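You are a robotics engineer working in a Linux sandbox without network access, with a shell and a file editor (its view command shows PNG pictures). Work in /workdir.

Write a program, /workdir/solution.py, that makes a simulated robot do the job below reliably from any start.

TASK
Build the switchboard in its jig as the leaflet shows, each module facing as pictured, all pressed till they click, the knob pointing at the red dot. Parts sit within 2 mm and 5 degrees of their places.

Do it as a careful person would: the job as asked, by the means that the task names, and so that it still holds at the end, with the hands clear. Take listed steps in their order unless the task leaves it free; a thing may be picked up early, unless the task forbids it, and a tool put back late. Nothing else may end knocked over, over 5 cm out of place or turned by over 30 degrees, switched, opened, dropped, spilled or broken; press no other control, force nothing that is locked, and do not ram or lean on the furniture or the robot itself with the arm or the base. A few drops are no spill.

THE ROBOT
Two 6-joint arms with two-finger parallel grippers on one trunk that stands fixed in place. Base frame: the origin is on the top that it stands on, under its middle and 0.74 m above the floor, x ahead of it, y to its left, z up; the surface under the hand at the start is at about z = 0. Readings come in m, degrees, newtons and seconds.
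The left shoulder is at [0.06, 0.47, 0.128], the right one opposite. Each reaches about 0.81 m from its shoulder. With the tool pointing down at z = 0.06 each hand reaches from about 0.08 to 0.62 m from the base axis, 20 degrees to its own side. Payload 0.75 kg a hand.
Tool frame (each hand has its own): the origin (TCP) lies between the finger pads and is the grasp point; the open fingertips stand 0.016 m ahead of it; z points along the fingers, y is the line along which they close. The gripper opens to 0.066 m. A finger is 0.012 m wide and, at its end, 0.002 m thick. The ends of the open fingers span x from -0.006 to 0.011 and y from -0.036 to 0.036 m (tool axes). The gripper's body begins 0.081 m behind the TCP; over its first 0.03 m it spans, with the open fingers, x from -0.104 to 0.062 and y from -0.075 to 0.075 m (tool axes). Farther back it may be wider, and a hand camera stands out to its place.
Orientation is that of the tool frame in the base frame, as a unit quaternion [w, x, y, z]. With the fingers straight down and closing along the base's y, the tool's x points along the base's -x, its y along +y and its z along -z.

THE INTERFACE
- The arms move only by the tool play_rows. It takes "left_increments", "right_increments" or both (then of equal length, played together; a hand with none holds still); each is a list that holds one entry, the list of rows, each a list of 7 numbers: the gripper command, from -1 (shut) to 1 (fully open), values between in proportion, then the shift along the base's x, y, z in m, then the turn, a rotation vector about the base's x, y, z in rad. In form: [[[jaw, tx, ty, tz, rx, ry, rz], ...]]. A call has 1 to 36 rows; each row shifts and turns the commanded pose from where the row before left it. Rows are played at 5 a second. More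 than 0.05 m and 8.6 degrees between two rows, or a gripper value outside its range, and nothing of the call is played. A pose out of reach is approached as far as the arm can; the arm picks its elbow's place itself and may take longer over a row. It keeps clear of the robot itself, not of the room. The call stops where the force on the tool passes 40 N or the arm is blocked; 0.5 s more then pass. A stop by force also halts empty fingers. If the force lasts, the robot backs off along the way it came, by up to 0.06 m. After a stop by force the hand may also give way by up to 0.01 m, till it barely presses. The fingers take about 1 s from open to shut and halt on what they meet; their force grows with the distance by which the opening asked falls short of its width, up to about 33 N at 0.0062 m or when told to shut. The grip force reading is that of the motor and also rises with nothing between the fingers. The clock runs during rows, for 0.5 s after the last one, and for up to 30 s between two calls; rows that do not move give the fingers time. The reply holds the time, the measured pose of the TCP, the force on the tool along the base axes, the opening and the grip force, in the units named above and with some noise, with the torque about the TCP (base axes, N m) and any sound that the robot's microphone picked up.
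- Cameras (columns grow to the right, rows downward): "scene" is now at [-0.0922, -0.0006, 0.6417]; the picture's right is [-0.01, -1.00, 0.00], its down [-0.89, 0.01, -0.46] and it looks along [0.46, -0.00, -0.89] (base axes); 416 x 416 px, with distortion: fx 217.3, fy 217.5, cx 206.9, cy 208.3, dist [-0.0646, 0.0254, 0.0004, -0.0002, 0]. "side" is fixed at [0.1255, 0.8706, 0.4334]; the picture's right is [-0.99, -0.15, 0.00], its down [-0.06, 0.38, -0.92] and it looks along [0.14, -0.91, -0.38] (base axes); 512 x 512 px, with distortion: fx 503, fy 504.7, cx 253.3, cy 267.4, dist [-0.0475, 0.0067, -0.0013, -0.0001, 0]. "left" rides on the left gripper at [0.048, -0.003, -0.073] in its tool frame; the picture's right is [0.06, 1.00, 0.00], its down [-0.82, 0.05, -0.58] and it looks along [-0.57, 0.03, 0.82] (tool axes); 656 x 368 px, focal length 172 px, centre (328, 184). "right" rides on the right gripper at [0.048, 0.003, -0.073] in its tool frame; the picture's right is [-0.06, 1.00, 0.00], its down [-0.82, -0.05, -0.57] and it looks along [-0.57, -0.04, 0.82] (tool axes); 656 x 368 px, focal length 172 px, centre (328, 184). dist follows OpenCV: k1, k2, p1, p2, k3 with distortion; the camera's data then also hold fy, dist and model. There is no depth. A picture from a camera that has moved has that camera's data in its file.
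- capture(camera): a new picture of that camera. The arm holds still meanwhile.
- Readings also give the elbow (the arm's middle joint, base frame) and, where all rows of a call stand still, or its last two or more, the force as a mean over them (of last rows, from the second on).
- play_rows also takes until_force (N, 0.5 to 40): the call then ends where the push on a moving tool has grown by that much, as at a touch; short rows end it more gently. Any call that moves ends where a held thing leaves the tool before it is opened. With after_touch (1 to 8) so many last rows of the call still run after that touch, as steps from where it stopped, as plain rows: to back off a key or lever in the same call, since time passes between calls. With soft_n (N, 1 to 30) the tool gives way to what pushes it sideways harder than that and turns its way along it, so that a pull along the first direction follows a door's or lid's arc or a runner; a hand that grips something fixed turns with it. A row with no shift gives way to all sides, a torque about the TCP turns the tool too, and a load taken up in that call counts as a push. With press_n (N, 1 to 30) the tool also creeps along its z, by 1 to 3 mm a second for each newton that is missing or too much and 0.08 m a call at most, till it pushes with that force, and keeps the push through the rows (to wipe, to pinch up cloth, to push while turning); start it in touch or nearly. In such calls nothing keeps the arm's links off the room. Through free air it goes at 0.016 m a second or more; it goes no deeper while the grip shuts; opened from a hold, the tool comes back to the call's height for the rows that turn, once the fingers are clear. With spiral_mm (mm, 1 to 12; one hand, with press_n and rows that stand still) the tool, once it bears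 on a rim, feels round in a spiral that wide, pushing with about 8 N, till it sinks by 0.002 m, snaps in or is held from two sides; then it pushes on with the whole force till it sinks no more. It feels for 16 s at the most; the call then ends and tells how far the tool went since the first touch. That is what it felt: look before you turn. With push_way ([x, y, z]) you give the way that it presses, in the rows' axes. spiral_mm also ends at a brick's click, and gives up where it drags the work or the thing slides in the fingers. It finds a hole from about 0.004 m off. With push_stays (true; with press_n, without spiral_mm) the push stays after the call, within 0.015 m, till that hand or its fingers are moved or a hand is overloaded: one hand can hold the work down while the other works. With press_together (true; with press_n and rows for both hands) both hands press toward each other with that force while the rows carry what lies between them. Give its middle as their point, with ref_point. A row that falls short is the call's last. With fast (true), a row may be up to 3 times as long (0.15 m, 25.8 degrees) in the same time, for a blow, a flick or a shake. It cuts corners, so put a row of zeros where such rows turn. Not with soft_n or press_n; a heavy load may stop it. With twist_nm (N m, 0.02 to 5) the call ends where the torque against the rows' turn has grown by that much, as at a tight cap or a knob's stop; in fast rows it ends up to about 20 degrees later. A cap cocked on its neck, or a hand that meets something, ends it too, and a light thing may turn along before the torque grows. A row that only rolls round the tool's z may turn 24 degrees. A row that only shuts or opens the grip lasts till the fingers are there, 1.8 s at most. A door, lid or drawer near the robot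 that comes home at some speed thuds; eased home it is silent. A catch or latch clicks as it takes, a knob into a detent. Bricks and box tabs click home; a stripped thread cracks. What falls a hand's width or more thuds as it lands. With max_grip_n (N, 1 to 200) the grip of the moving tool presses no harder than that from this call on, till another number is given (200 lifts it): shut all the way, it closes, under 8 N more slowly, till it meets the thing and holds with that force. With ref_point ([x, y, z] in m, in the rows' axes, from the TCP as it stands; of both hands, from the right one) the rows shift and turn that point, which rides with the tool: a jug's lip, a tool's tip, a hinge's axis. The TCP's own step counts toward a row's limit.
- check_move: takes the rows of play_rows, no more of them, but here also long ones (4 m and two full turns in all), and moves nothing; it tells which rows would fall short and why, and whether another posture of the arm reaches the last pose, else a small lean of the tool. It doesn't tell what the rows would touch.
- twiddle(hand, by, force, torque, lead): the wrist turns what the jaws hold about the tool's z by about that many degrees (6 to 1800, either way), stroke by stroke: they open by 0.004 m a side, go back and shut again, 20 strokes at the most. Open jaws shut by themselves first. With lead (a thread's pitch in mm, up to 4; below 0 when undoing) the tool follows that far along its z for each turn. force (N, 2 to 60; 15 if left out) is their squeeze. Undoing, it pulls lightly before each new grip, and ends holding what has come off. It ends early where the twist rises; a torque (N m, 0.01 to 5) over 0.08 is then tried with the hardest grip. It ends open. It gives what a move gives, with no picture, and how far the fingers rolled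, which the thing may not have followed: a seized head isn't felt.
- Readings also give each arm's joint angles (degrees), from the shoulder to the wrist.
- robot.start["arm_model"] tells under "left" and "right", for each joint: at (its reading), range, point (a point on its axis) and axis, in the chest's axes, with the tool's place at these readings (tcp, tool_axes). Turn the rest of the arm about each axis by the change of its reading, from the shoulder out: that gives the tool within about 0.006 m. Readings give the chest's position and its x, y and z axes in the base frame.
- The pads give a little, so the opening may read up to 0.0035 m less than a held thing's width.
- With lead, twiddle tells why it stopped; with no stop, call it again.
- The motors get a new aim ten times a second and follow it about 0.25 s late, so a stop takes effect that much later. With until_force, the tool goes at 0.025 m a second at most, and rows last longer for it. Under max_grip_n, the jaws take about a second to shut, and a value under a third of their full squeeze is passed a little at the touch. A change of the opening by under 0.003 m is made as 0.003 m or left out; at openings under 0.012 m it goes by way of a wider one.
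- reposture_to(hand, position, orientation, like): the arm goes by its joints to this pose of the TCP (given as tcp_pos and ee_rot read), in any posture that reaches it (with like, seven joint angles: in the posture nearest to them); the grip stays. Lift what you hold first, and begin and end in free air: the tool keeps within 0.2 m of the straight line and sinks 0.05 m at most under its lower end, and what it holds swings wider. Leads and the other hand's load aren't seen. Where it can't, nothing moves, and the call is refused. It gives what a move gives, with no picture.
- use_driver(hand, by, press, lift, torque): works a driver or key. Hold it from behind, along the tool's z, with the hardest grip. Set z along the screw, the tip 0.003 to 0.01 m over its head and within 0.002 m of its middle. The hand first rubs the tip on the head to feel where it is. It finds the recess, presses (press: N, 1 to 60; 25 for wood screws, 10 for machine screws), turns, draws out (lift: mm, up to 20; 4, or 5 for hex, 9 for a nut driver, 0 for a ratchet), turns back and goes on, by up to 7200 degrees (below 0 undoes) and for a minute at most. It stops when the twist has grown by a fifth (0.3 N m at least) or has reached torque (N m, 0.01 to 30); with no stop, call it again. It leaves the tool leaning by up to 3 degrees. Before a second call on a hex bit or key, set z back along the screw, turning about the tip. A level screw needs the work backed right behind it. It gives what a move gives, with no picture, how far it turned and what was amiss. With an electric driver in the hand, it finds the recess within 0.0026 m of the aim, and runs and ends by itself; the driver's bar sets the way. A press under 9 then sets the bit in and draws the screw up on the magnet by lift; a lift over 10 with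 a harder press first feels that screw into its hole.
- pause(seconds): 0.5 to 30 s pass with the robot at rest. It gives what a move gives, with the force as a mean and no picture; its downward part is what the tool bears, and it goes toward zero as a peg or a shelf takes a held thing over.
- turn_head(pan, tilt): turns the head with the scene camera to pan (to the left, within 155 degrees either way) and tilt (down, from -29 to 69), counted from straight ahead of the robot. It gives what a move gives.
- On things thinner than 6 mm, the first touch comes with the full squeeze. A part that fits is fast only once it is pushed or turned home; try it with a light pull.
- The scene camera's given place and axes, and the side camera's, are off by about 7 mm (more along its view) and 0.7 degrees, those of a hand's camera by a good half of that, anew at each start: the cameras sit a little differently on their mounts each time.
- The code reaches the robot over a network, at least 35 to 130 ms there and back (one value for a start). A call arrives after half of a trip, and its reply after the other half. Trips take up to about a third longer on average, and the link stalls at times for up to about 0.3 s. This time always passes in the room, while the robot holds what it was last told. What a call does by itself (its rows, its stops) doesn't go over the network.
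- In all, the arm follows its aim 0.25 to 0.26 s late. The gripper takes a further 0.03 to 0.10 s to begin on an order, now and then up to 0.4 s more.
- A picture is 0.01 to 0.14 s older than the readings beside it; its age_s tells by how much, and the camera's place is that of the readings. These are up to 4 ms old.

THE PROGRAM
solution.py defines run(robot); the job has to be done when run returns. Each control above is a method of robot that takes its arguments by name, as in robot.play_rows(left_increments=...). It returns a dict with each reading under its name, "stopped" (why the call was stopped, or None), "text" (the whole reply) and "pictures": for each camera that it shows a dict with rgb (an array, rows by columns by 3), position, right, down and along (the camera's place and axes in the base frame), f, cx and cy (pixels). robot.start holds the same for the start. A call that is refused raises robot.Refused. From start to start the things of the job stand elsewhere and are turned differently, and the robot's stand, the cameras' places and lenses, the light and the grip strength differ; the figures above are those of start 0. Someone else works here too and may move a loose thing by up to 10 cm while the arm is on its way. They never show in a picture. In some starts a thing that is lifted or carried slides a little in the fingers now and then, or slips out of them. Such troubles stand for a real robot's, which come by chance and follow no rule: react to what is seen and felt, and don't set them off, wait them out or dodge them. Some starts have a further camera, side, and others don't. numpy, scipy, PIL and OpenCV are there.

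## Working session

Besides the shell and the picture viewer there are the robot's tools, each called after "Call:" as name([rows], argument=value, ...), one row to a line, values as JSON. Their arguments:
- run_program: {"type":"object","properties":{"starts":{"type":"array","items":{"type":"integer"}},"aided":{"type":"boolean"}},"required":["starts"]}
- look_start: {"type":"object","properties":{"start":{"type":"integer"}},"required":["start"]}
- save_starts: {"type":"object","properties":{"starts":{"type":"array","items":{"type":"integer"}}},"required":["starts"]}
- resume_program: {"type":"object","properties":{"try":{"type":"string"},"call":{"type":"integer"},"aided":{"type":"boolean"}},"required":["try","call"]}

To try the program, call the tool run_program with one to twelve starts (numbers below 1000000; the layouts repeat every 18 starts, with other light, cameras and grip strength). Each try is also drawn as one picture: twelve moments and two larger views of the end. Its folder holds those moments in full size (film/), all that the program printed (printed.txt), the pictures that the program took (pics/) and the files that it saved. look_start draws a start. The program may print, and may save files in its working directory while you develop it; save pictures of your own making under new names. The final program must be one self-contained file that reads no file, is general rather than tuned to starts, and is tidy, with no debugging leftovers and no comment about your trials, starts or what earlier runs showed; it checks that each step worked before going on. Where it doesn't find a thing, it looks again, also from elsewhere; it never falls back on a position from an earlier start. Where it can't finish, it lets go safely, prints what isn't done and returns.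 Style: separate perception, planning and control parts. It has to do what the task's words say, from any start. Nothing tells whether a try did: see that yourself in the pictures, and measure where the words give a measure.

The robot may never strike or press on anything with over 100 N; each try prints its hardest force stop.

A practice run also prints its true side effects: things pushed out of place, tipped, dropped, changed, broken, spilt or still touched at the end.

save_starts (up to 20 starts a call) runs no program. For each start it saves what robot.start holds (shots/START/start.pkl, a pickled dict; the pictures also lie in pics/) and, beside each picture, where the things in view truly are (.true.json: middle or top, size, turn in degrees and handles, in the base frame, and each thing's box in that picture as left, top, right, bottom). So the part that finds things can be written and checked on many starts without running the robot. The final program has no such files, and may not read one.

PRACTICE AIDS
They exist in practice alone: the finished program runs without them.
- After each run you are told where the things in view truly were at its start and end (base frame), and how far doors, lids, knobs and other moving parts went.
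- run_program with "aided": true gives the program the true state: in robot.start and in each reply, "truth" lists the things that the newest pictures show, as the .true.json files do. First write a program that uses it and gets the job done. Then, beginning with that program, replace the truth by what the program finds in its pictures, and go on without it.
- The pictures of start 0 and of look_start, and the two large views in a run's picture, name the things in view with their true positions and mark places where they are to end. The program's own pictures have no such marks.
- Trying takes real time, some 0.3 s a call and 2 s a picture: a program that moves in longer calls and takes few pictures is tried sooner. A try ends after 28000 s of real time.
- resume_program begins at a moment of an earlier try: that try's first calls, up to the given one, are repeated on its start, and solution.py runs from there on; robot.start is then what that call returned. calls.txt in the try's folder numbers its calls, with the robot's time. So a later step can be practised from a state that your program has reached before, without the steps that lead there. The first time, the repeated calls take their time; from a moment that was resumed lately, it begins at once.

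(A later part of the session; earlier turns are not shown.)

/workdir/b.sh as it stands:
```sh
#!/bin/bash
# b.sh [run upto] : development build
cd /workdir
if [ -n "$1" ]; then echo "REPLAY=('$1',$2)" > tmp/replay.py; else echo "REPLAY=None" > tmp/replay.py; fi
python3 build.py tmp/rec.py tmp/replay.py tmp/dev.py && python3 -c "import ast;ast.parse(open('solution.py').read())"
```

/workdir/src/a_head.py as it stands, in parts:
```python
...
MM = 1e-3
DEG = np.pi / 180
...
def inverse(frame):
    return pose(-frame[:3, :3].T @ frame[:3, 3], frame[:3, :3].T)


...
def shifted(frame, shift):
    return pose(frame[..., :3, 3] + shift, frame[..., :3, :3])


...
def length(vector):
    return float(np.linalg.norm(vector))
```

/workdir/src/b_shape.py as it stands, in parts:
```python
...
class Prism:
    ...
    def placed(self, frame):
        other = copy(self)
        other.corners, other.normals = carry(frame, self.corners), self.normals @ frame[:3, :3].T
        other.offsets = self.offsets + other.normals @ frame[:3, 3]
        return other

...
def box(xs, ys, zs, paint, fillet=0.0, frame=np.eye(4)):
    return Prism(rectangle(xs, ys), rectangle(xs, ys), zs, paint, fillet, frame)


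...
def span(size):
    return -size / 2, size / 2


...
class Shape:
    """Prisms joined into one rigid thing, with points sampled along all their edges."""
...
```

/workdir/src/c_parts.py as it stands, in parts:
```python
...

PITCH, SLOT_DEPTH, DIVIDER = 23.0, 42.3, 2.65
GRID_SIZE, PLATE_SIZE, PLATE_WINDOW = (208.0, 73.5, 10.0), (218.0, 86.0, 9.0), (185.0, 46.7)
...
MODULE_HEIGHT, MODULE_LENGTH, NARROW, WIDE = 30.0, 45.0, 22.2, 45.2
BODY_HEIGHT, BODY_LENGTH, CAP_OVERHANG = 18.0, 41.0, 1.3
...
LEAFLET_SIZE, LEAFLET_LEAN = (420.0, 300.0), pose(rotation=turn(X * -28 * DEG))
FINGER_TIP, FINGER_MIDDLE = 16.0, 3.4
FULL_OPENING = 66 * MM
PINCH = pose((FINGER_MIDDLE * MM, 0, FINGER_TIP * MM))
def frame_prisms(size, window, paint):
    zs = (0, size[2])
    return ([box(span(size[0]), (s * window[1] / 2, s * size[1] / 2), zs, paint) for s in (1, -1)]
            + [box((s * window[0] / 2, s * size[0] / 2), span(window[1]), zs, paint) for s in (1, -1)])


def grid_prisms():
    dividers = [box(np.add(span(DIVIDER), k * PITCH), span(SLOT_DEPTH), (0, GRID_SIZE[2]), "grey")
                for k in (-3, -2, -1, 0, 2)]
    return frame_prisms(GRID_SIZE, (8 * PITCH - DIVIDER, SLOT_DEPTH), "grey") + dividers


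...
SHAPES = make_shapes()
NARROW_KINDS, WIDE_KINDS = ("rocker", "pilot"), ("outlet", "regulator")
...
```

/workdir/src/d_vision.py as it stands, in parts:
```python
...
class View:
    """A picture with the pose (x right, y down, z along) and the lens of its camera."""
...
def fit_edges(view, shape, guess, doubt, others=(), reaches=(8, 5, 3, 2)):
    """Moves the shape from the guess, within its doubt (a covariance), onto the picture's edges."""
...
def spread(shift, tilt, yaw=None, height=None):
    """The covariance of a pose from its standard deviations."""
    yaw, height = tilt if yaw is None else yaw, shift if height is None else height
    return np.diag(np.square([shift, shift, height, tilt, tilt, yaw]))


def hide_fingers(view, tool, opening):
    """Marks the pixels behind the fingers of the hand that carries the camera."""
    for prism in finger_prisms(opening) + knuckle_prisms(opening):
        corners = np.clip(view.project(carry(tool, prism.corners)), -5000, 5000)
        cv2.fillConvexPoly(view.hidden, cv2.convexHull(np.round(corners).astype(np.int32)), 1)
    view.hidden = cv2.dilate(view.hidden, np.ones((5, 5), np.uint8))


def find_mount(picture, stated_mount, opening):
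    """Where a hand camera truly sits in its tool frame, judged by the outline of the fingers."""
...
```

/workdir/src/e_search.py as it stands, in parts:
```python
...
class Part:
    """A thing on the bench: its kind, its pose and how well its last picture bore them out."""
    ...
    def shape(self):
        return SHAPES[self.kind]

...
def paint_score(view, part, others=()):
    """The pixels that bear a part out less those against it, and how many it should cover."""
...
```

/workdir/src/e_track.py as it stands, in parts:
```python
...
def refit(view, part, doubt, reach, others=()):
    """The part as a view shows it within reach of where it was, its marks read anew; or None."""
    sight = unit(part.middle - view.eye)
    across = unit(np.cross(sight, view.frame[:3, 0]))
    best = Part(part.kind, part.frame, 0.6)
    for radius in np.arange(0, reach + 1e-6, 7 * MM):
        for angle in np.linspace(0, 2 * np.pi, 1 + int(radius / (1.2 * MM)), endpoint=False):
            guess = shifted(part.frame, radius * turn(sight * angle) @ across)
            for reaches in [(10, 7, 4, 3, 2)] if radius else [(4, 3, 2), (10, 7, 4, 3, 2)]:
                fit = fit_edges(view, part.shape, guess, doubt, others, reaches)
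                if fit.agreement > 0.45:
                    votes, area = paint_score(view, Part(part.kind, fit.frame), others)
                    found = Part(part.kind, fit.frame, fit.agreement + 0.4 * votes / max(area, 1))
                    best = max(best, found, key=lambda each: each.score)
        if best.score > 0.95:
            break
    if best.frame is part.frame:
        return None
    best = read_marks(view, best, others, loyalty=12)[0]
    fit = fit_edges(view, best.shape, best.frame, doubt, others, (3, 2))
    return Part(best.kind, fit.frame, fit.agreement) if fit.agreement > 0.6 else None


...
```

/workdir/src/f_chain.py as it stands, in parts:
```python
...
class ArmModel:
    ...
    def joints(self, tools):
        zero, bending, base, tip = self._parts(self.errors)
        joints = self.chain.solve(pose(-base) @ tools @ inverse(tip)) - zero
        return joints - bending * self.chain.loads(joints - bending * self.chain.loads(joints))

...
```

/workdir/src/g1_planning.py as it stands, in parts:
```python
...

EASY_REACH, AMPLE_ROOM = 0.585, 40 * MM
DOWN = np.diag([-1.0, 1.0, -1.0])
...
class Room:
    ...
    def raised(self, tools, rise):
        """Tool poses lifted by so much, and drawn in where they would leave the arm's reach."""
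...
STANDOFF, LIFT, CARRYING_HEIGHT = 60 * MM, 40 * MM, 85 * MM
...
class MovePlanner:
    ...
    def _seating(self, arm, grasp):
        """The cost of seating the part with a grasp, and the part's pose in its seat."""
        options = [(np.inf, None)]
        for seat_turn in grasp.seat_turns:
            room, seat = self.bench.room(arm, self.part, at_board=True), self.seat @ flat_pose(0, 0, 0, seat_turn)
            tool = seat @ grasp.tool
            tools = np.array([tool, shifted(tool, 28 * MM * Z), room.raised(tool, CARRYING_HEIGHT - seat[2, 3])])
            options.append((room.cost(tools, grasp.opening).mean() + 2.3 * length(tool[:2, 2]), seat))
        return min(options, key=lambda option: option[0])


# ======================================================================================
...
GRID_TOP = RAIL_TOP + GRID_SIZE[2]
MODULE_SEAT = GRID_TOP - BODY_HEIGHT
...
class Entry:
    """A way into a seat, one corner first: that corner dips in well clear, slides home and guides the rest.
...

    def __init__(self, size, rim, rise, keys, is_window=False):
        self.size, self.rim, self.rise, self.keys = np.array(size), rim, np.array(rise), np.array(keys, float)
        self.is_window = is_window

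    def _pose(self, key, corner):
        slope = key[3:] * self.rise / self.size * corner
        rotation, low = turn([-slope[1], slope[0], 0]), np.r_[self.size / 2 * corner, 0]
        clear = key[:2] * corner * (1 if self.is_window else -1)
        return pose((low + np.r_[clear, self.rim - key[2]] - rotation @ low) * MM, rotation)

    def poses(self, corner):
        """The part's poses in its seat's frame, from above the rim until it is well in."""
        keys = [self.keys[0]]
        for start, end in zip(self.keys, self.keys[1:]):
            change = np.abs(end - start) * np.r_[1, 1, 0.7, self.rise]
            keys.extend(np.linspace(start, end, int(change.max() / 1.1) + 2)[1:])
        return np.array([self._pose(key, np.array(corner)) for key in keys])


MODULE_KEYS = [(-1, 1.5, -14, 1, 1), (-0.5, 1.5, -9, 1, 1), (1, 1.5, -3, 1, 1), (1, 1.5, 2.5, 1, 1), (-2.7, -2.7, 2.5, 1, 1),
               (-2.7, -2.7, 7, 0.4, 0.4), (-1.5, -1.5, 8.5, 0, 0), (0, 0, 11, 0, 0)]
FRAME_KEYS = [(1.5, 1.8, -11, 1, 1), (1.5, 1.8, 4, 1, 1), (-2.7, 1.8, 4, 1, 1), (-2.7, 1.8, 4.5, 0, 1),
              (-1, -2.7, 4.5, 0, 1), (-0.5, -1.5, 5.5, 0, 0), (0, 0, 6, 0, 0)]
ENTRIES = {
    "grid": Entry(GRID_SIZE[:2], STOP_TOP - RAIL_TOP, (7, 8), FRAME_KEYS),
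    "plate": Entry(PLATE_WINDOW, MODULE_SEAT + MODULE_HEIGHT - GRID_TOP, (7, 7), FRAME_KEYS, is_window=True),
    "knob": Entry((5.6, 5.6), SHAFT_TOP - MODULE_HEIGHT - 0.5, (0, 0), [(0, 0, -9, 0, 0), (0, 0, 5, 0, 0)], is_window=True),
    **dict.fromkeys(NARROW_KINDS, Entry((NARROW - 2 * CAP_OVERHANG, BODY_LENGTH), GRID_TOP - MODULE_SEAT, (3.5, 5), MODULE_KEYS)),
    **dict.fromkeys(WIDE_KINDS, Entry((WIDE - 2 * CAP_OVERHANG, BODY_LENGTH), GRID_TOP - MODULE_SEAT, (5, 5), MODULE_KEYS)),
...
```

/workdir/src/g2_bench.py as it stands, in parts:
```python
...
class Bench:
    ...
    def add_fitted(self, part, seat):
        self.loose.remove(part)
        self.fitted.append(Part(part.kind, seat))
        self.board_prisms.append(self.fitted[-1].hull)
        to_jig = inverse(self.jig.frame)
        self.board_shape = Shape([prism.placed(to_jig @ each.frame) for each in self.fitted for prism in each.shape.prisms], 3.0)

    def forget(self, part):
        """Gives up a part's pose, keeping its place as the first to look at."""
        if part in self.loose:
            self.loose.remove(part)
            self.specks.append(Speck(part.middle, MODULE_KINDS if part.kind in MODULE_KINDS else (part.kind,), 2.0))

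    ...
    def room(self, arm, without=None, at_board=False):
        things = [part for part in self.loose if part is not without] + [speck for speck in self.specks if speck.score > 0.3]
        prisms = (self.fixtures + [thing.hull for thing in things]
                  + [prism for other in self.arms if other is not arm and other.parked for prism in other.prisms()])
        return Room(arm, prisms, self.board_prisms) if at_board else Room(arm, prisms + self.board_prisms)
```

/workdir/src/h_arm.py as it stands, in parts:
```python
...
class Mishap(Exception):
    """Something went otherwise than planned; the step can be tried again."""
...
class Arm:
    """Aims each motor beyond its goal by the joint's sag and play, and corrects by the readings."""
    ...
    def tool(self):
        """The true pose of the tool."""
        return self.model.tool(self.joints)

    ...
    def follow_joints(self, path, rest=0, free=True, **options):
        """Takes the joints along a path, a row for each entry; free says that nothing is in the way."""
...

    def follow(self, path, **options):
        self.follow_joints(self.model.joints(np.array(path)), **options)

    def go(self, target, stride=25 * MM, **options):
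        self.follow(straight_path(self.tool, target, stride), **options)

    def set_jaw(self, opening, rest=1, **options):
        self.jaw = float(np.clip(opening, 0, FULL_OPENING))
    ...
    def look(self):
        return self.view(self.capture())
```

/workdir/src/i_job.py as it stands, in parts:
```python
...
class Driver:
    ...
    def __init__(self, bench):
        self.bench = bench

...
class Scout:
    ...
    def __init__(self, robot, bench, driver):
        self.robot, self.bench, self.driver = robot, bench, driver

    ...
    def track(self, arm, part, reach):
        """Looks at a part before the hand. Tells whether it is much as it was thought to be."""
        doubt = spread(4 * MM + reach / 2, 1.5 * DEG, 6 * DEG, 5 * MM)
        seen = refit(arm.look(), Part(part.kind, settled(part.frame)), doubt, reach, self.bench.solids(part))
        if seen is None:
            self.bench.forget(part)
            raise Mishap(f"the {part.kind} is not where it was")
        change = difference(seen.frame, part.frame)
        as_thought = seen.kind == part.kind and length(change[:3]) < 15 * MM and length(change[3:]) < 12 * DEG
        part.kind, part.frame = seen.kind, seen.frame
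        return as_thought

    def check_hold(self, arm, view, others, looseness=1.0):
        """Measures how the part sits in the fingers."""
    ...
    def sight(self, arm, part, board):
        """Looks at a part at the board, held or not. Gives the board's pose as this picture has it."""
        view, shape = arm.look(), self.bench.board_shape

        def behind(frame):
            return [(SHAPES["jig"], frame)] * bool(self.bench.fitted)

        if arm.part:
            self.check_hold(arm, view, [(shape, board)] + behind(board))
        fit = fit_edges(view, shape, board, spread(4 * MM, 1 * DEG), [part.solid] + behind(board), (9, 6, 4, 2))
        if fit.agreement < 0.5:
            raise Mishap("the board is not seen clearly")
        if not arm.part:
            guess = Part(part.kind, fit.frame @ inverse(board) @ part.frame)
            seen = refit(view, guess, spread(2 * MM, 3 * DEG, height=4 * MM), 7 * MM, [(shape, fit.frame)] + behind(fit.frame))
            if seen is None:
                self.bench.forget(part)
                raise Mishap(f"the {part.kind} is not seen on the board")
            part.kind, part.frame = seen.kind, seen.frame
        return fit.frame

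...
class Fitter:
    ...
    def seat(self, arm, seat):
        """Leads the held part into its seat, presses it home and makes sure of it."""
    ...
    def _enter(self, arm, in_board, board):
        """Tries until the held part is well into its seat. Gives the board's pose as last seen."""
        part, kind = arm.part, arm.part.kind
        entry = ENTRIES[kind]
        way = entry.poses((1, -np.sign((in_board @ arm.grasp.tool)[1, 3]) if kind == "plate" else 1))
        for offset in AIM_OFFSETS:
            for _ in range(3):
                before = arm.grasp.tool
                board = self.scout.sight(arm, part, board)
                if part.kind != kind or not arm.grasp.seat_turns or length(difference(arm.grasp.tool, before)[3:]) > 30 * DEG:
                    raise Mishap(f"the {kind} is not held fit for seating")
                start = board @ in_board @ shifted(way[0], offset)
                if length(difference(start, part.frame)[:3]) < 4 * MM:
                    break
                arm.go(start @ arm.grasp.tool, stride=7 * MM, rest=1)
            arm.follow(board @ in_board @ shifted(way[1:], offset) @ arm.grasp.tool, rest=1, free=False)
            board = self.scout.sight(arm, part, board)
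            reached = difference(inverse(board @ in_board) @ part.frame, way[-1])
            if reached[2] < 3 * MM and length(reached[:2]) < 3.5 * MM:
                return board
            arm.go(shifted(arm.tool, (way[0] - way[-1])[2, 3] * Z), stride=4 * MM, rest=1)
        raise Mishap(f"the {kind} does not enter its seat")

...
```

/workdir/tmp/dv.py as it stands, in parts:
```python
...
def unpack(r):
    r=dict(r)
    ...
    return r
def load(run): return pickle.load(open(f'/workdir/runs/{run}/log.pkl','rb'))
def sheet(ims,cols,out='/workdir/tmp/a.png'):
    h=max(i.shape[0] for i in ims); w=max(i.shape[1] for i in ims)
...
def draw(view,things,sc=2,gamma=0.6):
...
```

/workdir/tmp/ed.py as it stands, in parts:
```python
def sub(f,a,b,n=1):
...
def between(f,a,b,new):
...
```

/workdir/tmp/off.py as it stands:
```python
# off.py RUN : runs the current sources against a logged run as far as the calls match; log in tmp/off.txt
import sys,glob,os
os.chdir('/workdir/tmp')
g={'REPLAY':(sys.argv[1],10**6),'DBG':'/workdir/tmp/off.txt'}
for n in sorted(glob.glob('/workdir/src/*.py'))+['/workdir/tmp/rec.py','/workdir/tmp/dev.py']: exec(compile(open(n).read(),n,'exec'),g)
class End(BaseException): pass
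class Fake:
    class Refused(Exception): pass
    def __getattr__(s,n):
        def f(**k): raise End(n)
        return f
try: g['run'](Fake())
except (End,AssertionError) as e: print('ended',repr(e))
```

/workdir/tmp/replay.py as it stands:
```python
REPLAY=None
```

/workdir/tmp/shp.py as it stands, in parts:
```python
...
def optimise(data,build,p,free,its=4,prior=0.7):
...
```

```bash
cd /workdir && sed -n 38,60p runs/020_start1/dbg.txt | cut -c1-200; python3 tmp/ov.py 020_start1 66,72 2 180
```

```text
#51 93s PICK left grid (0.289,0.222,-0.001) upright y167 lean 0 w26
#53 95s    refit grid -> grid 0.99 [0.1 0.5 0.3 0.  0.1 0. ]
#55 97s    refit grid -> grid 0.97 [ 0.2  0.3  0.2 -0.1  0.2 -0. ]
#57 100s   jaw 0 -> 25.2
#59 102s    held grid -> 0.85 slip [-0.9 -0.1  0.6  0.1  0.4  0.1]
#59 102s SEAT left grid
#61 106s    held grid -> 0.65 slip [-0.   0.1  0.   0.1 -0.   0. ]
#61 106s    sight board [-0.   0.1 -0.3 -0.3  0.4 -0.1] part in board [-2.7  1.3 87.1 -0.2  0.6  0. ]
#63 110s    held grid -> 0.69 slip [-0. -0.  0. -0. -0. -0.]
#63 110s    sight board [ 0.2  0.3 -0.1 -0.3  0.   0.1] part in board [ 0.3 -1.9 55.9 -6.1  2.  -0.2]
#66 122s    held grid -> 0.65 slip [ 0.1 -0.  -0.   0.  -0.1 -0. ]
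#66 122s    sight board [-0.3  0.1  0.3  0.3  0.1 -0. ] part in board [-0.1  0.2 30.1 -0.1 -0.3  0. ]
#68 127s   pushed [ 0.3 -0.4 -0.8 -0.1  0.1  0.2] [-2.8  6.3  2.9] clicks 0
#68 127s   let go (0.303,0.024,0.029) upright y-90 [-2.8  6.3  2.9]
#70 129s   jaw 35 -> 35.2
#72 130s    refit grid -> None
#72 130s !!! MISHAP <run_path>.Mishap: the grid is not seen on the board ['_persist', '_fit', '_move', 'seat', 'sight']
#75 134s examine grid [0.303 0.024] 2.0
#75 134s    recognise [0.303 0.024] -> None
#78 139s specks [('kn', 0.23, -0.01, 0.15), ('kn', 0.25, 0.18, 0.12), ('kn', 0.3, -0.26, 0.13), ('kn', 0.33, -0.36, 0.1), ('kn', 0.38, -0.05, 0.11), ('kn', 0.17, 0.28, 0.1), ('kn', 0.23, -0.09, 0.12)]
#80 141s specks [('kn', 0.23, -0.01, 0.15), ('kn', 0.25, 0.18, 0.12), ('kn', 0.3, -0.26, 0.13), ('kn', 0.33, -0.36, 0.1), ('kn', 0.38, -0.05, 0.11), ('kn', 0.17, 0.28, 0.1), ('kn', 0.23, -0.09, 0.12),
#82 144s specks [('kn', 0.23, -0.01, 0.15), ('kn', 0.25, 0.18, 0.12), ('kn', 0.3, -0.26, 0.13), ('kn', 0.33, -0.36, 0.1), ('kn', 0.38, -0.05, 0.11), ('kn', 0.17, 0.28, 0.1), ('kn', 0.23, -0.09, 0.12),
#84 148s examine regulator [0.29 0.03] 0.15
```

View /workdir/tmp/a.png

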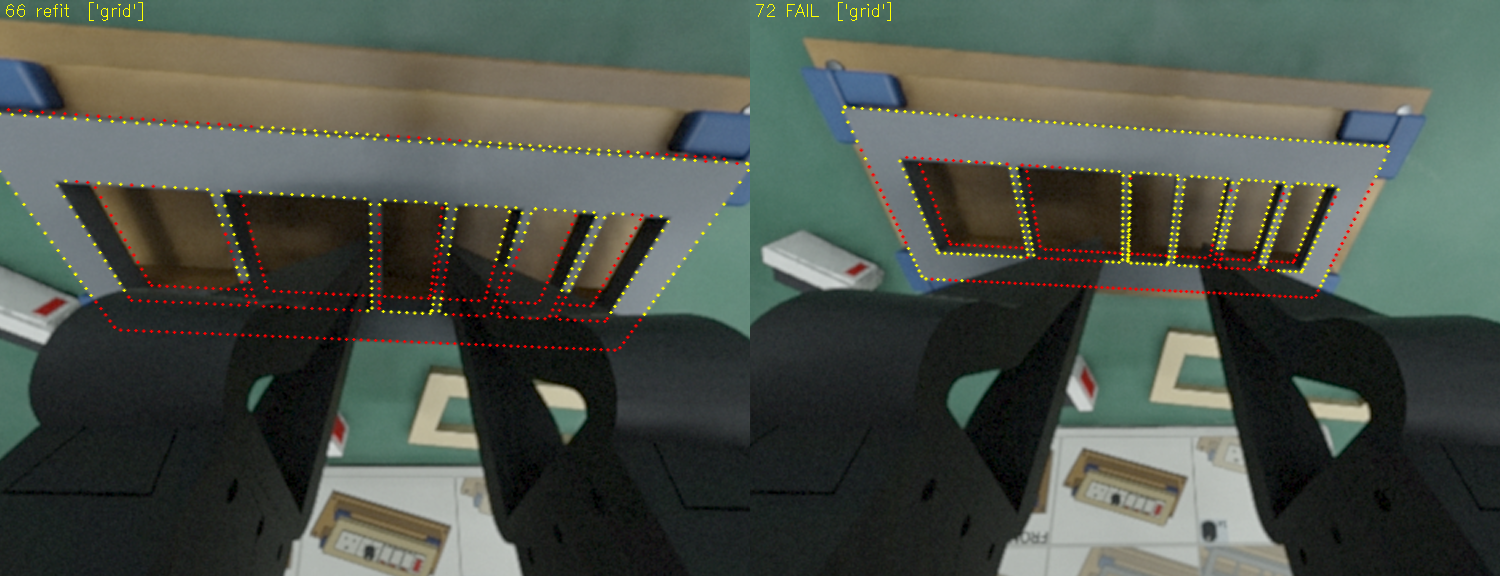

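```bash
cd /workdir && cat > tmp/b2.py <<'E'
import sys; sys.path.insert(0,'/workdir/tmp')
from dv import *
def shots_of(run):
    n=-1; shots={}
    for e in load(run):
        if e[0]!='note':
            n+=1
            if e[0]=='capture': shots[n]=[e,None,[]]
        elif e[2][0]=='fit' and n in shots: shots[n][1]=e[2][1]; shots[n][2]+=e[2][3]
    return shots
def view_of(run,shots,n):
    e,fr,things=shots[n]; pic=list(unpack(e[2])['pictures'].values())[0]; v=View(pic,fr); side=e[1]['camera']
    L=[x for x in load(run) if x[0]!='note']; st=unpack(L[0][2])
    w=[x[2][side+'_grip_width'] for x in L[:n] if isinstance(x[2],dict) and side+'_grip_width' in x[2]][-1]
    class F: start=st
    a=Arm(F,side)
    first=[x for x in L if x[0]=='capture' and x[1]['camera']==side][0]
    mount=find_mount(list(unpack(first[2])['pictures'].values())[0],a.stated_mount,.0659)[0]
    hide_fingers(v,fr@inverse(mount),w); return v
if __name__=='__main__':
    run='020_start1'; S=shots_of(run); jig=[t[1] for s in S.values() for t in s[2] if t[0]=='jig'][-1]
    ims=[]
    for n in (61,63,66,72):
        v=view_of(run,S,n); k,f=S[n][2][0]
        fit=fit_edges(v,SHAPES[k],f,spread(2*MM,3*DEG),[(SHAPES['jig'],jig)],(4,3,2)); print(n,fit.agreement,fit.count,paint_score(v,Part(k,fit.frame),[(SHAPES['jig'],jig)]))
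        ims.append(draw(v,[(SHAPES[k],fit.frame),(SHAPES['jig'],jig)],1.6)[:420,150:950])
    sheet(ims,2)
E
python3 tmp/b2.py
```

```text
61 0.6450491228201009 372 (14808.30303959834, 26408)
63 0.6600430061296464 372 (15047.265371294265, 26384)
66 0.6066287635681361 347 (15312.990437177681, 26320)
72 0.5788904446130178 369 (9622.121778855158, 15648)
```

View /workdir/tmp/a.png

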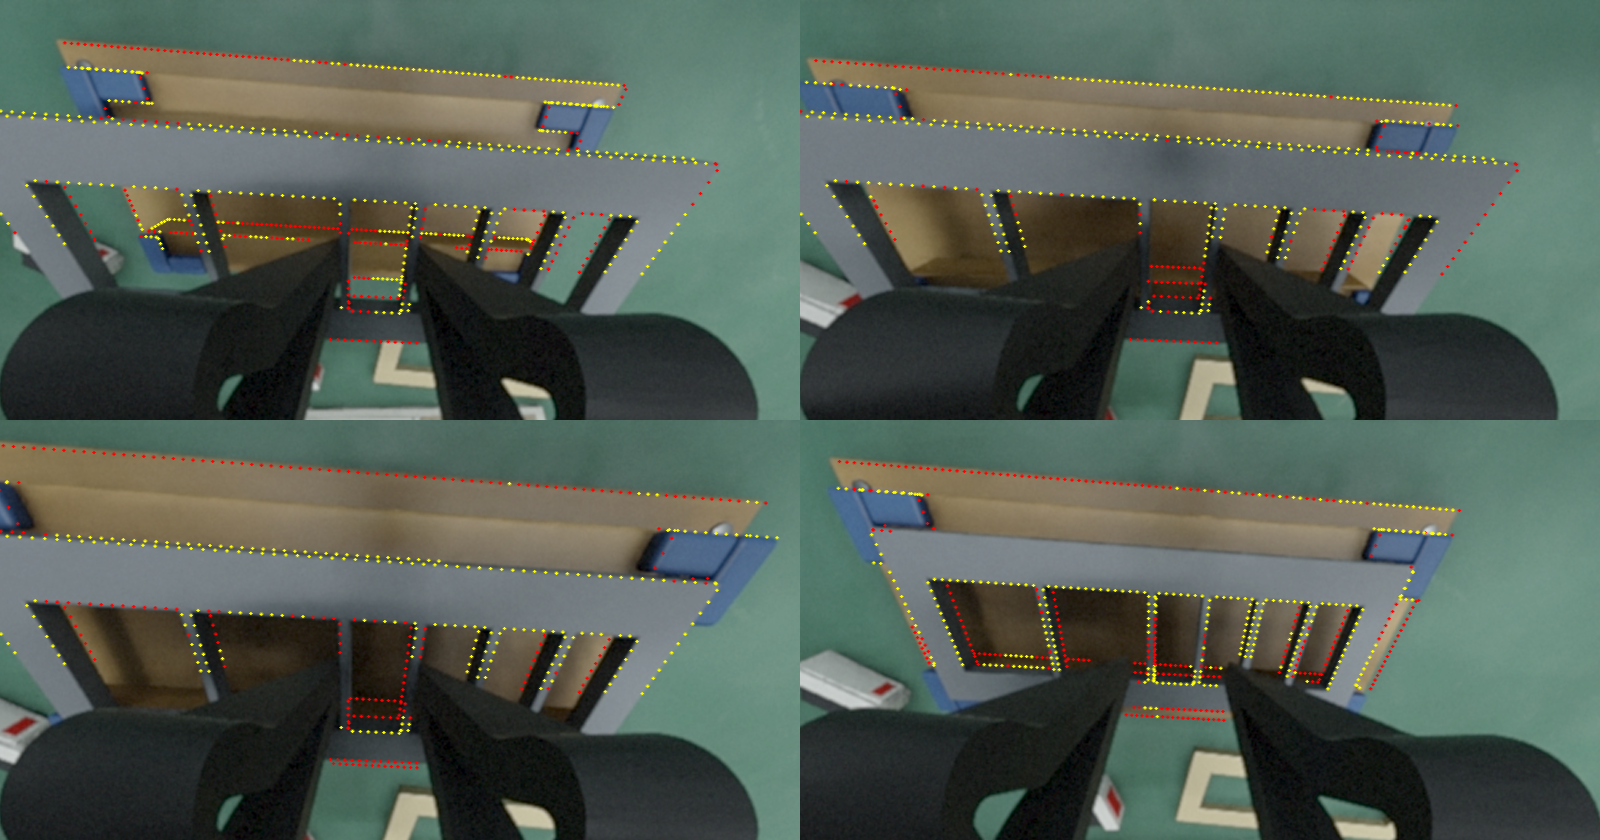

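```bash
cd /workdir && cat tmp/shp.py tmp/s1.py; ls runs | tr '\n' ' '
```

```text
# shape refinement from logged close-ups
import sys; sys.path.insert(0,'/workdir/tmp')
from dv import *
def gather(runs,kinds,maxd=0.14):
    out=[]
    for run in runs:
        n=-1; last=None
        for e in load(run):
            if e[0]!='note':
                n+=1
                if e[0]=='capture': last=e
            elif e[2][0]=='fit' and e[2][2]=='refit' and e[2][3][0][0] in kinds:
                k,f=e[2][3][0]; pic=list(unpack(last[2])['pictures'].values())[0]; v=View(pic,e[2][1])
                extra=e[2][4] if len(e[2])>4 else None
                if length(f[:3,3]-v.eye)<maxd: out.append([run,n,k,v,f,extra])
    return out
def optimise(data,build,p,free,its=4,prior=0.7):
    p=dict(p); p0=dict(p)
    for it in range(its):
        S=build(p); dS=[]
        for k in free: q=dict(p); q[k]+=1e-3; dS.append(build(q))
        H=np.eye(len(free))/prior**2; g=np.array([p0[k]-p[k] for k in free])/prior**2; ag=[]
        for d in data:
            run,n,k,v,f,oth=d; fit=fit_edges(v,S[k],f,spread(3*MM,3*DEG),oth or (),(3,2,2)); d[4]=f=fit.frame; ag.append(fit.agreement)
            o=Outline(v,S[k],f,oth or ())
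            if len(o)<20: continue
            off,cl=o.search(v,f,2); J=o.slopes(v,f); px,ac=o.in_picture(v,f); eye=carry(inverse(f),v.eye)
            P=np.array([np.sum((v.project(carry(f,s[k].edge_points(eye)[0][o.index]))-px)*ac,1)/1e-3 if len(s[k].points)==len(S[k].points) else 0*off for s in dS]).T
            w=cl**2/.4**2*min(1,60/len(o))/(1+(off/.7)**2)**2
            A=J.T@(w[:,None]*J)+np.linalg.inv(spread(3*MM,3*DEG)); B=J.T@(w[:,None]*P); C=P.T@(w[:,None]*P)
            H+=C-B.T@np.linalg.solve(A,B); g+=P.T@(w*off)-B.T@np.linalg.solve(A,J.T@(w*off))
        st=np.linalg.solve(H,g)
        for k,s in zip(free,st): p[k]+=s
        print(it,round(np.mean(ag),3),{k:round(p[k],2) for k in free})
    print('sd',dict(zip(free,np.sqrt(np.diag(np.linalg.inv(H))).round(2).tolist())))
    return p
from shp import *
def build(p):
    def mod(w): return [box(span(w),span(p['L']),(p['bh'],p['H']),'white',p['f']),box(span(w-p['dw']),span(p['bl']),(0,p['bh']),'dark',p['bf'])]
    pad=pose((0,0,p['pz']*MM),turn(X*p['pa']*DEG))
    return {'pilot':Shape(mod(p['W'])+[box(span(p['lw']),span(p['ll']),(p['H'],p['H']+p['lh']),'red',p['lf'])],1.5),
      'rocker':Shape(mod(p['W'])+[box(span(p['pw']),span(p['pl']),(-4,0),'white',.3,pad),box(span(p['mw']),(p['m0'],p['m1']),(0,.1),'red',0,pad)],1.5)}
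p=dict(L=45,W=22.2,H=30,bh=18.2,f=.8,dw=3,bl=41.3,bf=.3,pz=32.6,pa=3.9,lw=14,ll=27.8,lh=2.2,lf=.3,pw=16.5,pl=38.6,mw=10,m0=11.4,m1=17.7)
D=gather(['018_start1','018_start3','012_start0','012_start1'],('pilot','rocker'))
bad={75,122,143}|set(range(151,219))
D=[d for d in D if not(d[0]=='018_start1' and d[1] in bad) and not (d[0]=='012_start1' and d[1]>78)]
print(len(D))
optimise(D,build,p,[k for k in p if k not in('L',)],5)
002_start0 003_start0 004_start0 005_start0 005_start4 005_start9 006_start0 006_start7 007_start14 008_start0 008_start3 009_start0 010_start0 011_start0 012_start0 012_start1 013_start0 014_start0 015_start2 016_start14 017_start14 018_start1 018_start3 019_start1 019_start3 020_start1 020_start3 
```

```bash
cd /workdir && cat > tmp/s2.py <<'E'
from shp import *
from b2 import shots_of, view_of
def build(p):
    zs=(0,p['H'])
    pr=[box(span(p['L']),(s*p['D']/2,s*p['W']/2),zs,'grey',p['f']) for s in (1,-1)]+[box((s*p['IL']/2,s*p['L']/2),span(p['D']),zs,'grey',p['f']) for s in (1,-1)]
    pr+=[box(np.add(span(p['dv']),k*p['P']),span(p['D']),(p['dz'],p['dH']),'grey',p['f']) for k in (-3,-2,-1,0,2)]
    return {'grid':Shape(pr,3.)}
p=dict(L=208.,W=73.5,H=10.,D=42.3,IL=181.35,dv=2.65,P=23.,dz=0.,dH=10.,f=0.01)
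D=[]
for run in ['018_start1','018_start3','019_start1','019_start3','020_start1','020_start3']:
    S=shots_of(run); jig=[t[1] for s in S.values() for t in s[2] if t[0]=='jig'][-1]
    for n,(e,fr,things) in S.items():
        if things and things[0][0]=='grid' and e[1]['camera']!='scene' and length(things[0][1][:3,3]-fr[:3,3])<.16 and n<80:
            D.append([run,n,'grid',view_of(run,S,n),things[0][1],[(SHAPES['jig'],jig)]])
print(len(D))
optimise(D,build,p,[k for k in p if k not in('P','f')],5)
E
cd tmp && python3 s2.py
```

```text
35
0 0.825 {'L': np.float64(208.24), 'W': np.float64(73.54), 'H': np.float64(9.48), 'D': np.float64(42.13), 'IL': np.float64(181.39), 'dv': np.float64(2.76), 'dz': np.float64(0.09), 'dH': np.float64(9.6)}
1 0.856 {'L': np.float64(208.26), 'W': np.float64(73.56), 'H': np.float64(9.32), 'D': np.float64(42.06), 'IL': np.float64(181.36), 'dv': np.float64(2.8), 'dz': np.float64(0.09), 'dH': np.float64(9.47)}
2 0.858 {'L': np.float64(208.27), 'W': np.float64(73.57), 'H': np.float64(9.26), 'D': np.float64(42.04), 'IL': np.float64(181.34), 'dv': np.float64(2.81), 'dz': np.float64(0.08), 'dH': np.float64(9.41)}
3 0.86 {'L': np.float64(208.27), 'W': np.float64(73.57), 'H': np.float64(9.23), 'D': np.float64(42.03), 'IL': np.float64(181.33), 'dv': np.float64(2.82), 'dz': np.float64(0.07), 'dH': np.float64(9.39)}
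4 0.859 {'L': np.float64(208.27), 'W': np.float64(73.57), 'H': np.float64(9.23), 'D': np.float64(42.02), 'IL': np.float64(181.33), 'dv': np.float64(2.82), 'dz': np.float64(0.07), 'dH': np.float64(9.38)}
sd {'L': 0.3, 'W': 0.12, 'H': 0.05, 'D': 0.08, 'IL': 0.25, 'dv': 0.04, 'dz': 0.16, 'dH': 0.15}
```

```bash
cd /workdir && cat tmp/ed.py && cat > tmp/e1.py <<'E'
import sys; sys.path.insert(0,'/workdir/tmp')
from ed import *
sub('c_parts.py','23.0, 42.3, 2.65','23.0, 42.1, 2.8')
sub('c_parts.py','''    zs = (0, size[2])
''','''    zs = (FOOT_SHADOW, size[2])
''')
sub('c_parts.py','span(SLOT_DEPTH), (0, GRID_SIZE[2]), "grey")','span(SLOT_DEPTH), (FOOT_SHADOW, GRID_SIZE[2]), "grey")')
sub('c_parts.py','FINGER_TIP, FINGER_MIDDLE = 16.0, 3.4\n','FINGER_TIP, FINGER_MIDDLE, FOOT_SHADOW = 16.0, 3.4, 0.6\n')
sub('g2_bench.py','''        self.board_shape = Shape([prism.placed(to_jig @ each.frame) for each in self.fitted for prism in each.shape.prisms], 3.0)''',
'''        self.board_shape = Shape([prism.placed(to_jig @ each.frame)
                                  for each in [self.jig] + self.fitted for prism in each.shape.prisms], 3.0)''')
between('i_job.py','''        view, shape = arm.look(), self.bench.board_shape
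''','''            if seen is None:
                self.bench.forget(part)
                raise Mishap(f"the {part.kind} is not seen on''','''        view, shape = arm.look(), self.bench.board_shape
        if arm.part:
            self.check_hold(arm, view, [(shape, board)])
        fit = fit_edges(view, shape, board, spread(4 * MM, 1 * DEG), [part.solid], (9, 6, 4, 2))
        if fit.agreement < 0.5:
            raise Mishap("the board is not seen clearly")
        if not arm.part:
            guess = Part(part.kind, fit.frame @ inverse(board) @ part.frame)
            seen = refit(view, guess, spread(2 * MM, 3 * DEG, height=4 * MM), 7 * MM, [(shape, fit.frame)])
''')
sub('e_track.py','return Part(best.kind, fit.frame, fit.agreement) if fit.agreement > 0.6 else None','return Part(best.kind, fit.frame, fit.agreement) if fit.agreement > 0.52 else None')
# entries
sub('g1_planning.py','''    def __init__(self, size, rim, rise, keys, is_window=False):
        self.size, self.rim, self.rise, self.keys = np.array(size), rim, np.array(rise), np.array(keys, float)
        self.is_window = is_window
''','''    def __init__(self, size, rim, rise, keys, sides=(1, -1), is_window=False):
        self.size, self.rim, self.rise, self.is_window = np.array(size), rim, np.array(rise), is_window
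        steps = [keys[0]]
        for start, end in zip(keys, keys[1:]):
            change = np.abs(np.subtract(end, start)) * np.r_[1, 1, 0.7, rise]
            steps.extend(np.linspace(start, end, int(change.max() / 1.1) + 2)[1:])
        self.ways = {corner: np.array([self._pose(np.array(key), np.array(corner)) for key in steps])
                     for corner in product(sides, (1, -1))}
''')
between('g1_planning.py','''    def poses(self, corner):''','''

MODULE_KEYS''','''    def best_way(self, room, seat, grasp):
        """The cost of the least awkward way in, and the part's poses along it in its seat's frame.

        A part held to one side goes in with its other side first.
        """
        ways = [way for (_, side), way in self.ways.items() if side * (grasp.tool @ PINCH)[1, 3] < 20 * MM]
        tools = seat @ np.array([[way[0], way[len(way) // 3], np.eye(4)] for way in ways]) @ grasp.tool
        cost = room.cost(tools.reshape(-1, 4, 4), grasp.opening).reshape(len(ways), -1).mean(axis=1)
        elbow = room.arm.model.joints(tools)[..., 2].min(axis=1)
        cost += np.exp((LEAST_STEADY_ELBOW - elbow) / (8 * DEG))
        return cost.min(), ways[cost.argmin()]
''')
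sub('g1_planning.py','''            tool = seat @ grasp.tool
            tools = np.array([tool, shifted(tool, 28 * MM * Z), room.raised(tool, CARRYING_HEIGHT - seat[2, 3])])
            options.append((room.cost(tools, grasp.opening).mean() + 2.3 * length(tool[:2, 2]), seat))
''','''            tool = seat @ grasp.tool
            above = room.cost(room.raised(tool, CARRYING_HEIGHT - seat[2, 3])[None], grasp.opening)[0]
            if np.isfinite(above):
                entering = ENTRIES[self.part.kind].best_way(room, seat, grasp)[0]
                options.append((0.3 * above + 0.7 * entering + 2.3 * length(tool[:2, 2]), seat))
''')
sub('g1_planning.py','EASY_REACH, AMPLE_ROOM = 0.585, 40 * MM','EASY_REACH, LEAST_STEADY_ELBOW, AMPLE_ROOM = 0.585, 50 * DEG, 40 * MM')
between('g1_planning.py','''    **dict.fromkeys(NARROW_KINDS, Entry(''','''}''','''    **{kind: Entry((width - 2 * CAP_OVERHANG, BODY_LENGTH), GRID_TOP - MODULE_SEAT, (rise, 5), MODULE_KEYS, sides)
       for kind, width, rise, sides in (("pilot", NARROW, 3.5, (1, -1)), ("rocker", NARROW, 3.5, (1,)),
                                        ("regulator", WIDE, 5, (1,)), ("outlet", WIDE, 5, (1,)))},
''')
sub('i_job.py','''        entry = ENTRIES[kind]
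        way = entry.poses((1, -np.sign((in_board @ arm.grasp.tool)[1, 3]) if kind == "plate" else 1))
''','''        _, way = ENTRIES[kind].best_way(self.bench.room(arm, part, at_board=True), board @ in_board, arm.grasp)
''')
sub('h_arm.py','''    def follow(self, path, **options):
        self.follow_joints(self.model.joints(np.array(path)), **options)
''','''    def follow(self, path, **options):
        """Takes the tool through some poses, slowly enough that no joint is set swinging."""
        corners, rows = np.vstack([self.joints, self.model.joints(np.array(path))]), []
        for start, end in zip(corners, corners[1:]):
            rows.extend(np.linspace(start, end, int(np.abs(end - start).max() / (6.1 * DEG)) + 2)[1:])
        self.follow_joints(rows, **options)
''')
E
python3 tmp/e1.py && sed -n '/^class Entry/,$p' src/g1_planning.py && timeout 500 python3 tmp/p1.py 0 1 3
```

```text
def sub(f,a,b,n=1):
    f='/workdir/src/'+f if '/' not in f else f
    s=open(f).read(); assert s.count(a)>=1,(f,a); assert n==0 or s.count(a)==1,('many',f,a); open(f,'w').write(s.replace(a,b))
def between(f,a,b,new):
    f='/workdir/src/'+f if '/' not in f else f
    s=open(f).read(); i=s.index(a); j=s.index(b,i+len(a)) if b else len(s); open(f,'w').write(s[:i]+new+s[j:])
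class Entry:
    """A way into a seat, one corner first: that corner dips in well clear, slides home and guides the rest.

    Each key gives, in mm, how far the corner is clear in x and in y and how deep under the rim it is,
    and what share of the rise the opposite edges still have in x and in y.
    """

    def __init__(self, size, rim, rise, keys, sides=(1, -1), is_window=False):
        self.size, self.rim, self.rise, self.is_window = np.array(size), rim, np.array(rise), is_window
        steps = [keys[0]]
        for start, end in zip(keys, keys[1:]):
            change = np.abs(np.subtract(end, start)) * np.r_[1, 1, 0.7, rise]
            steps.extend(np.linspace(start, end, int(change.max() / 1.1) + 2)[1:])
        self.ways = {corner: np.array([self._pose(np.array(key), np.array(corner)) for key in steps])
                     for corner in product(sides, (1, -1))}

    def _pose(self, key, corner):
        slope = key[3:] * self.rise / self.size * corner
        rotation, low = turn([-slope[1], slope[0], 0]), np.r_[self.size / 2 * corner, 0]
        clear = key[:2] * corner * (1 if self.is_window else -1)
        return pose((low + np.r_[clear, self.rim - key[2]] - rotation @ low) * MM, rotation)

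    def best_way(self, room, seat, grasp):
        """The cost of the least awkward way in, and the part's poses along it in its seat's frame.

        A part held to one side goes in with its other side first.
        """
        ways = [way for (_, side), way in self.ways.items() if side * (grasp.tool @ PINCH)[1, 3] < 20 * MM]
        tools = seat @ np.array([[way[0], way[len(way) // 3], np.eye(4)] for way in ways]) @ grasp.tool
        cost = room.cost(tools.reshape(-1, 4, 4), grasp.opening).reshape(len(ways), -1).mean(axis=1)
        elbow = room.arm.model.joints(tools)[..., 2].min(axis=1)
        cost += np.exp((LEAST_STEADY_ELBOW - elbow) / (8 * DEG))
        return cost.min(), ways[cost.argmin()]


MODULE_KEYS = [(-1, 1.5, -14, 1, 1), (-0.5, 1.5, -9, 1, 1), (1, 1.5, -3, 1, 1), (1, 1.5, 2.5, 1, 1), (-2.7, -2.7, 2.5, 1, 1),
               (-2.7, -2.7, 7, 0.4, 0.4), (-1.5, -1.5, 8.5, 0, 0), (0, 0, 11, 0, 0)]
FRAME_KEYS = [(1.5, 1.8, -11, 1, 1), (1.5, 1.8, 4, 1, 1), (-2.7, 1.8, 4, 1, 1), (-2.7, 1.8, 4.5, 0, 1),
              (-1, -2.7, 4.5, 0, 1), (-0.5, -1.5, 5.5, 0, 0), (0, 0, 6, 0, 0)]
ENTRIES = {
    "grid": Entry(GRID_SIZE[:2], STOP_TOP - RAIL_TOP, (7, 8), FRAME_KEYS),
    "plate": Entry(PLATE_WINDOW, MODULE_SEAT + MODULE_HEIGHT - GRID_TOP, (7, 7), FRAME_KEYS, is_window=True),
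    "knob": Entry((5.6, 5.6), SHAFT_TOP - MODULE_HEIGHT - 0.5, (0, 0), [(0, 0, -9, 0, 0), (0, 0, 5, 0, 0)], is_window=True),
    **{kind: Entry((width - 2 * CAP_OVERHANG, BODY_LENGTH), GRID_TOP - MODULE_SEAT, (rise, 5), MODULE_KEYS, sides)
       for kind, width, rise, sides in (("pilot", NARROW, 3.5, (1, -1)), ("rocker", NARROW, 3.5, (1,)),
                                        ("regulator", WIDE, 5, (1,)), ("outlet", WIDE, 5, (1,)))},
}
1 jig [ 0.3   0.02] cal [6, 6] looks 9: | gri l0(13,37) | pil l32(41,35) l0(10,8) | roc l25(17,26) l0(29,24) | roc r32(12,25) r15(13,32) | roc r25(13,26) r15(31,24) | reg r0(16,16) | out r0(13,13) | pla l0(15,10) | kno r15(13,24) 6s
3 jig [ 0.33 -0.09] cal [6, 7] looks 9: | gri l15(10,13) r0(16,7) | pil r39(10,27) r15(27,15) | roc r32(11,31) r0(10,32) | roc r47(33,25) r0(8,18) | roc r32(12,17) r0(29,24) | reg r0(15,15) | out r0(12,12) | pla l15(13,22) r0(17,10) | kno r0(14,24) 8s
```

```bash
cd /workdir && ./b.sh && python3 tmp/off.py 020_start3; tail -3 tmp/off.txt | cut -c1-200
```

```text
ended AssertionError(('replay differs', 185, 'capture', 'play_rows'))
AssertionError: ('replay differs', 185, 'capture', 'play_rows')

#141 235s END cpu 25s
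```

Call:
run_program(starts=[1,3])

```text
start 1: the program did not end by itself; ended at 20033 s after 20139 calls; force stops 0; side effects: none; picture: runs/021_start1/film.png
truly, at the start (base frame, m): module grid middle [0.196, 0.241, 0.005], turned 167.0 degrees; pilot light middle [0.445, -0.025, 0.011], turned -74.0 degrees; rocker switch middle [0.175, -0.074, 0.011], turned -167.0 degrees; rocker switch middle [0.185, -0.318, 0.011], turned -54.0 degrees; rocker switch middle [0.344, -0.167, 0.011], turned -36.0 degrees; fan regulator middle [0.272, -0.401, 0.019], turned 167.0 degrees; outlet module middle [0.329, -0.26, 0.015], turned -13.0 degrees; regulator knob middle [0.413, -0.182, 0.007], turned 56.0 degrees; face plate middle [0.437, 0.157, 0.005], turned 84.0 degrees; switchboard leaflet middle [0.62, 0.029, 0.133], turned -86.0 degrees
truly, at the end (base frame, m): module grid middle [0.344, 0.209, 0.028], turned 58.0 degrees; pilot light middle [0.301, 0.143, 0.051], turned -122.0 degrees; rocker switch middle [0.314, 0.162, 0.043], turned 58.0 degrees; rocker switch middle [0.338, 0.2, 0.034], turned 57.0 degrees; rocker switch middle [0.326, 0.181, 0.038], turned 58.0 degrees; fan regulator middle [0.272, -0.401, 0.019], turned 167.0 degrees; outlet module middle [0.329, -0.26, 0.015], turned -13.0 degrees; regulator knob middle [0.413, -0.182, 0.007], turned 56.0 degrees; face plate middle [0.444, 0.144, 0.005], turned 80.0 degrees; switchboard leaflet middle [0.62, 0.029, 0.133], turned -86.0 degrees
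Mishap: the rocker is not where it was
Mishap: the board is not seen clearly
Mishap: the board is not seen clearly
Mishap: the rocker does not enter its seat
Mishap: the rocker is not in its seat
Mishap: the rocker is not where it was

start 3: the program ran to its end; ended at 365 s after 194 calls; force stops 0; side effects: none; picture: runs/021_start3/film.png
truly, at the start (base frame, m): module grid middle [0.2, 0.296, 0.005], turned -65.0 degrees; pilot light middle [0.122, -0.296, 0.011], turned 2.0 degrees; rocker switch middle [0.366, -0.257, 0.011], turned -89.0 degrees; rocker switch middle [0.217, -0.415, 0.011], turned 94.0 degrees; rocker switch middle [0.211, -0.216, 0.011], turned -56.0 degrees; fan regulator middle [0.392, -0.529, 0.019], turned -63.0 degrees; outlet module middle [0.44, -0.306, 0.015], turned -18.0 degrees; regulator knob middle [0.43, -0.187, 0.007], turned 59.0 degrees; face plate middle [0.55, 0.262, 0.005], turned 4.0 degrees; switchboard leaflet middle [0.623, -0.145, 0.133], turned -95.0 degrees
truly, at the end (base frame, m): module grid middle [0.338, -0.08, 0.035], turned -90.0 degrees; pilot light middle [0.219, -0.285, 0.011], turned -10.0 degrees; rocker switch middle [0.366, -0.257, 0.011], turned -89.0 degrees; rocker switch middle [0.217, -0.415, 0.011], turned 94.0 degrees; rocker switch middle [0.211, -0.216, 0.011], turned -56.0 degrees; fan regulator middle [0.392, -0.529, 0.019], turned -63.0 degrees; outlet module middle [0.44, -0.306, 0.015], turned -18.0 degrees; regulator knob middle [0.43, -0.187, 0.007], turned 59.0 degrees; face plate middle [0.55, 0.262, 0.005], turned 4.0 degrees; green spool middle [0.449, 0.79, 0.031], turned -180.0 degrees
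Mishap: the pilot is not where it was
Not done: pilot, rocker, rocker, rocker, regulator, outlet, plate, knob (the pilot was not found)
```

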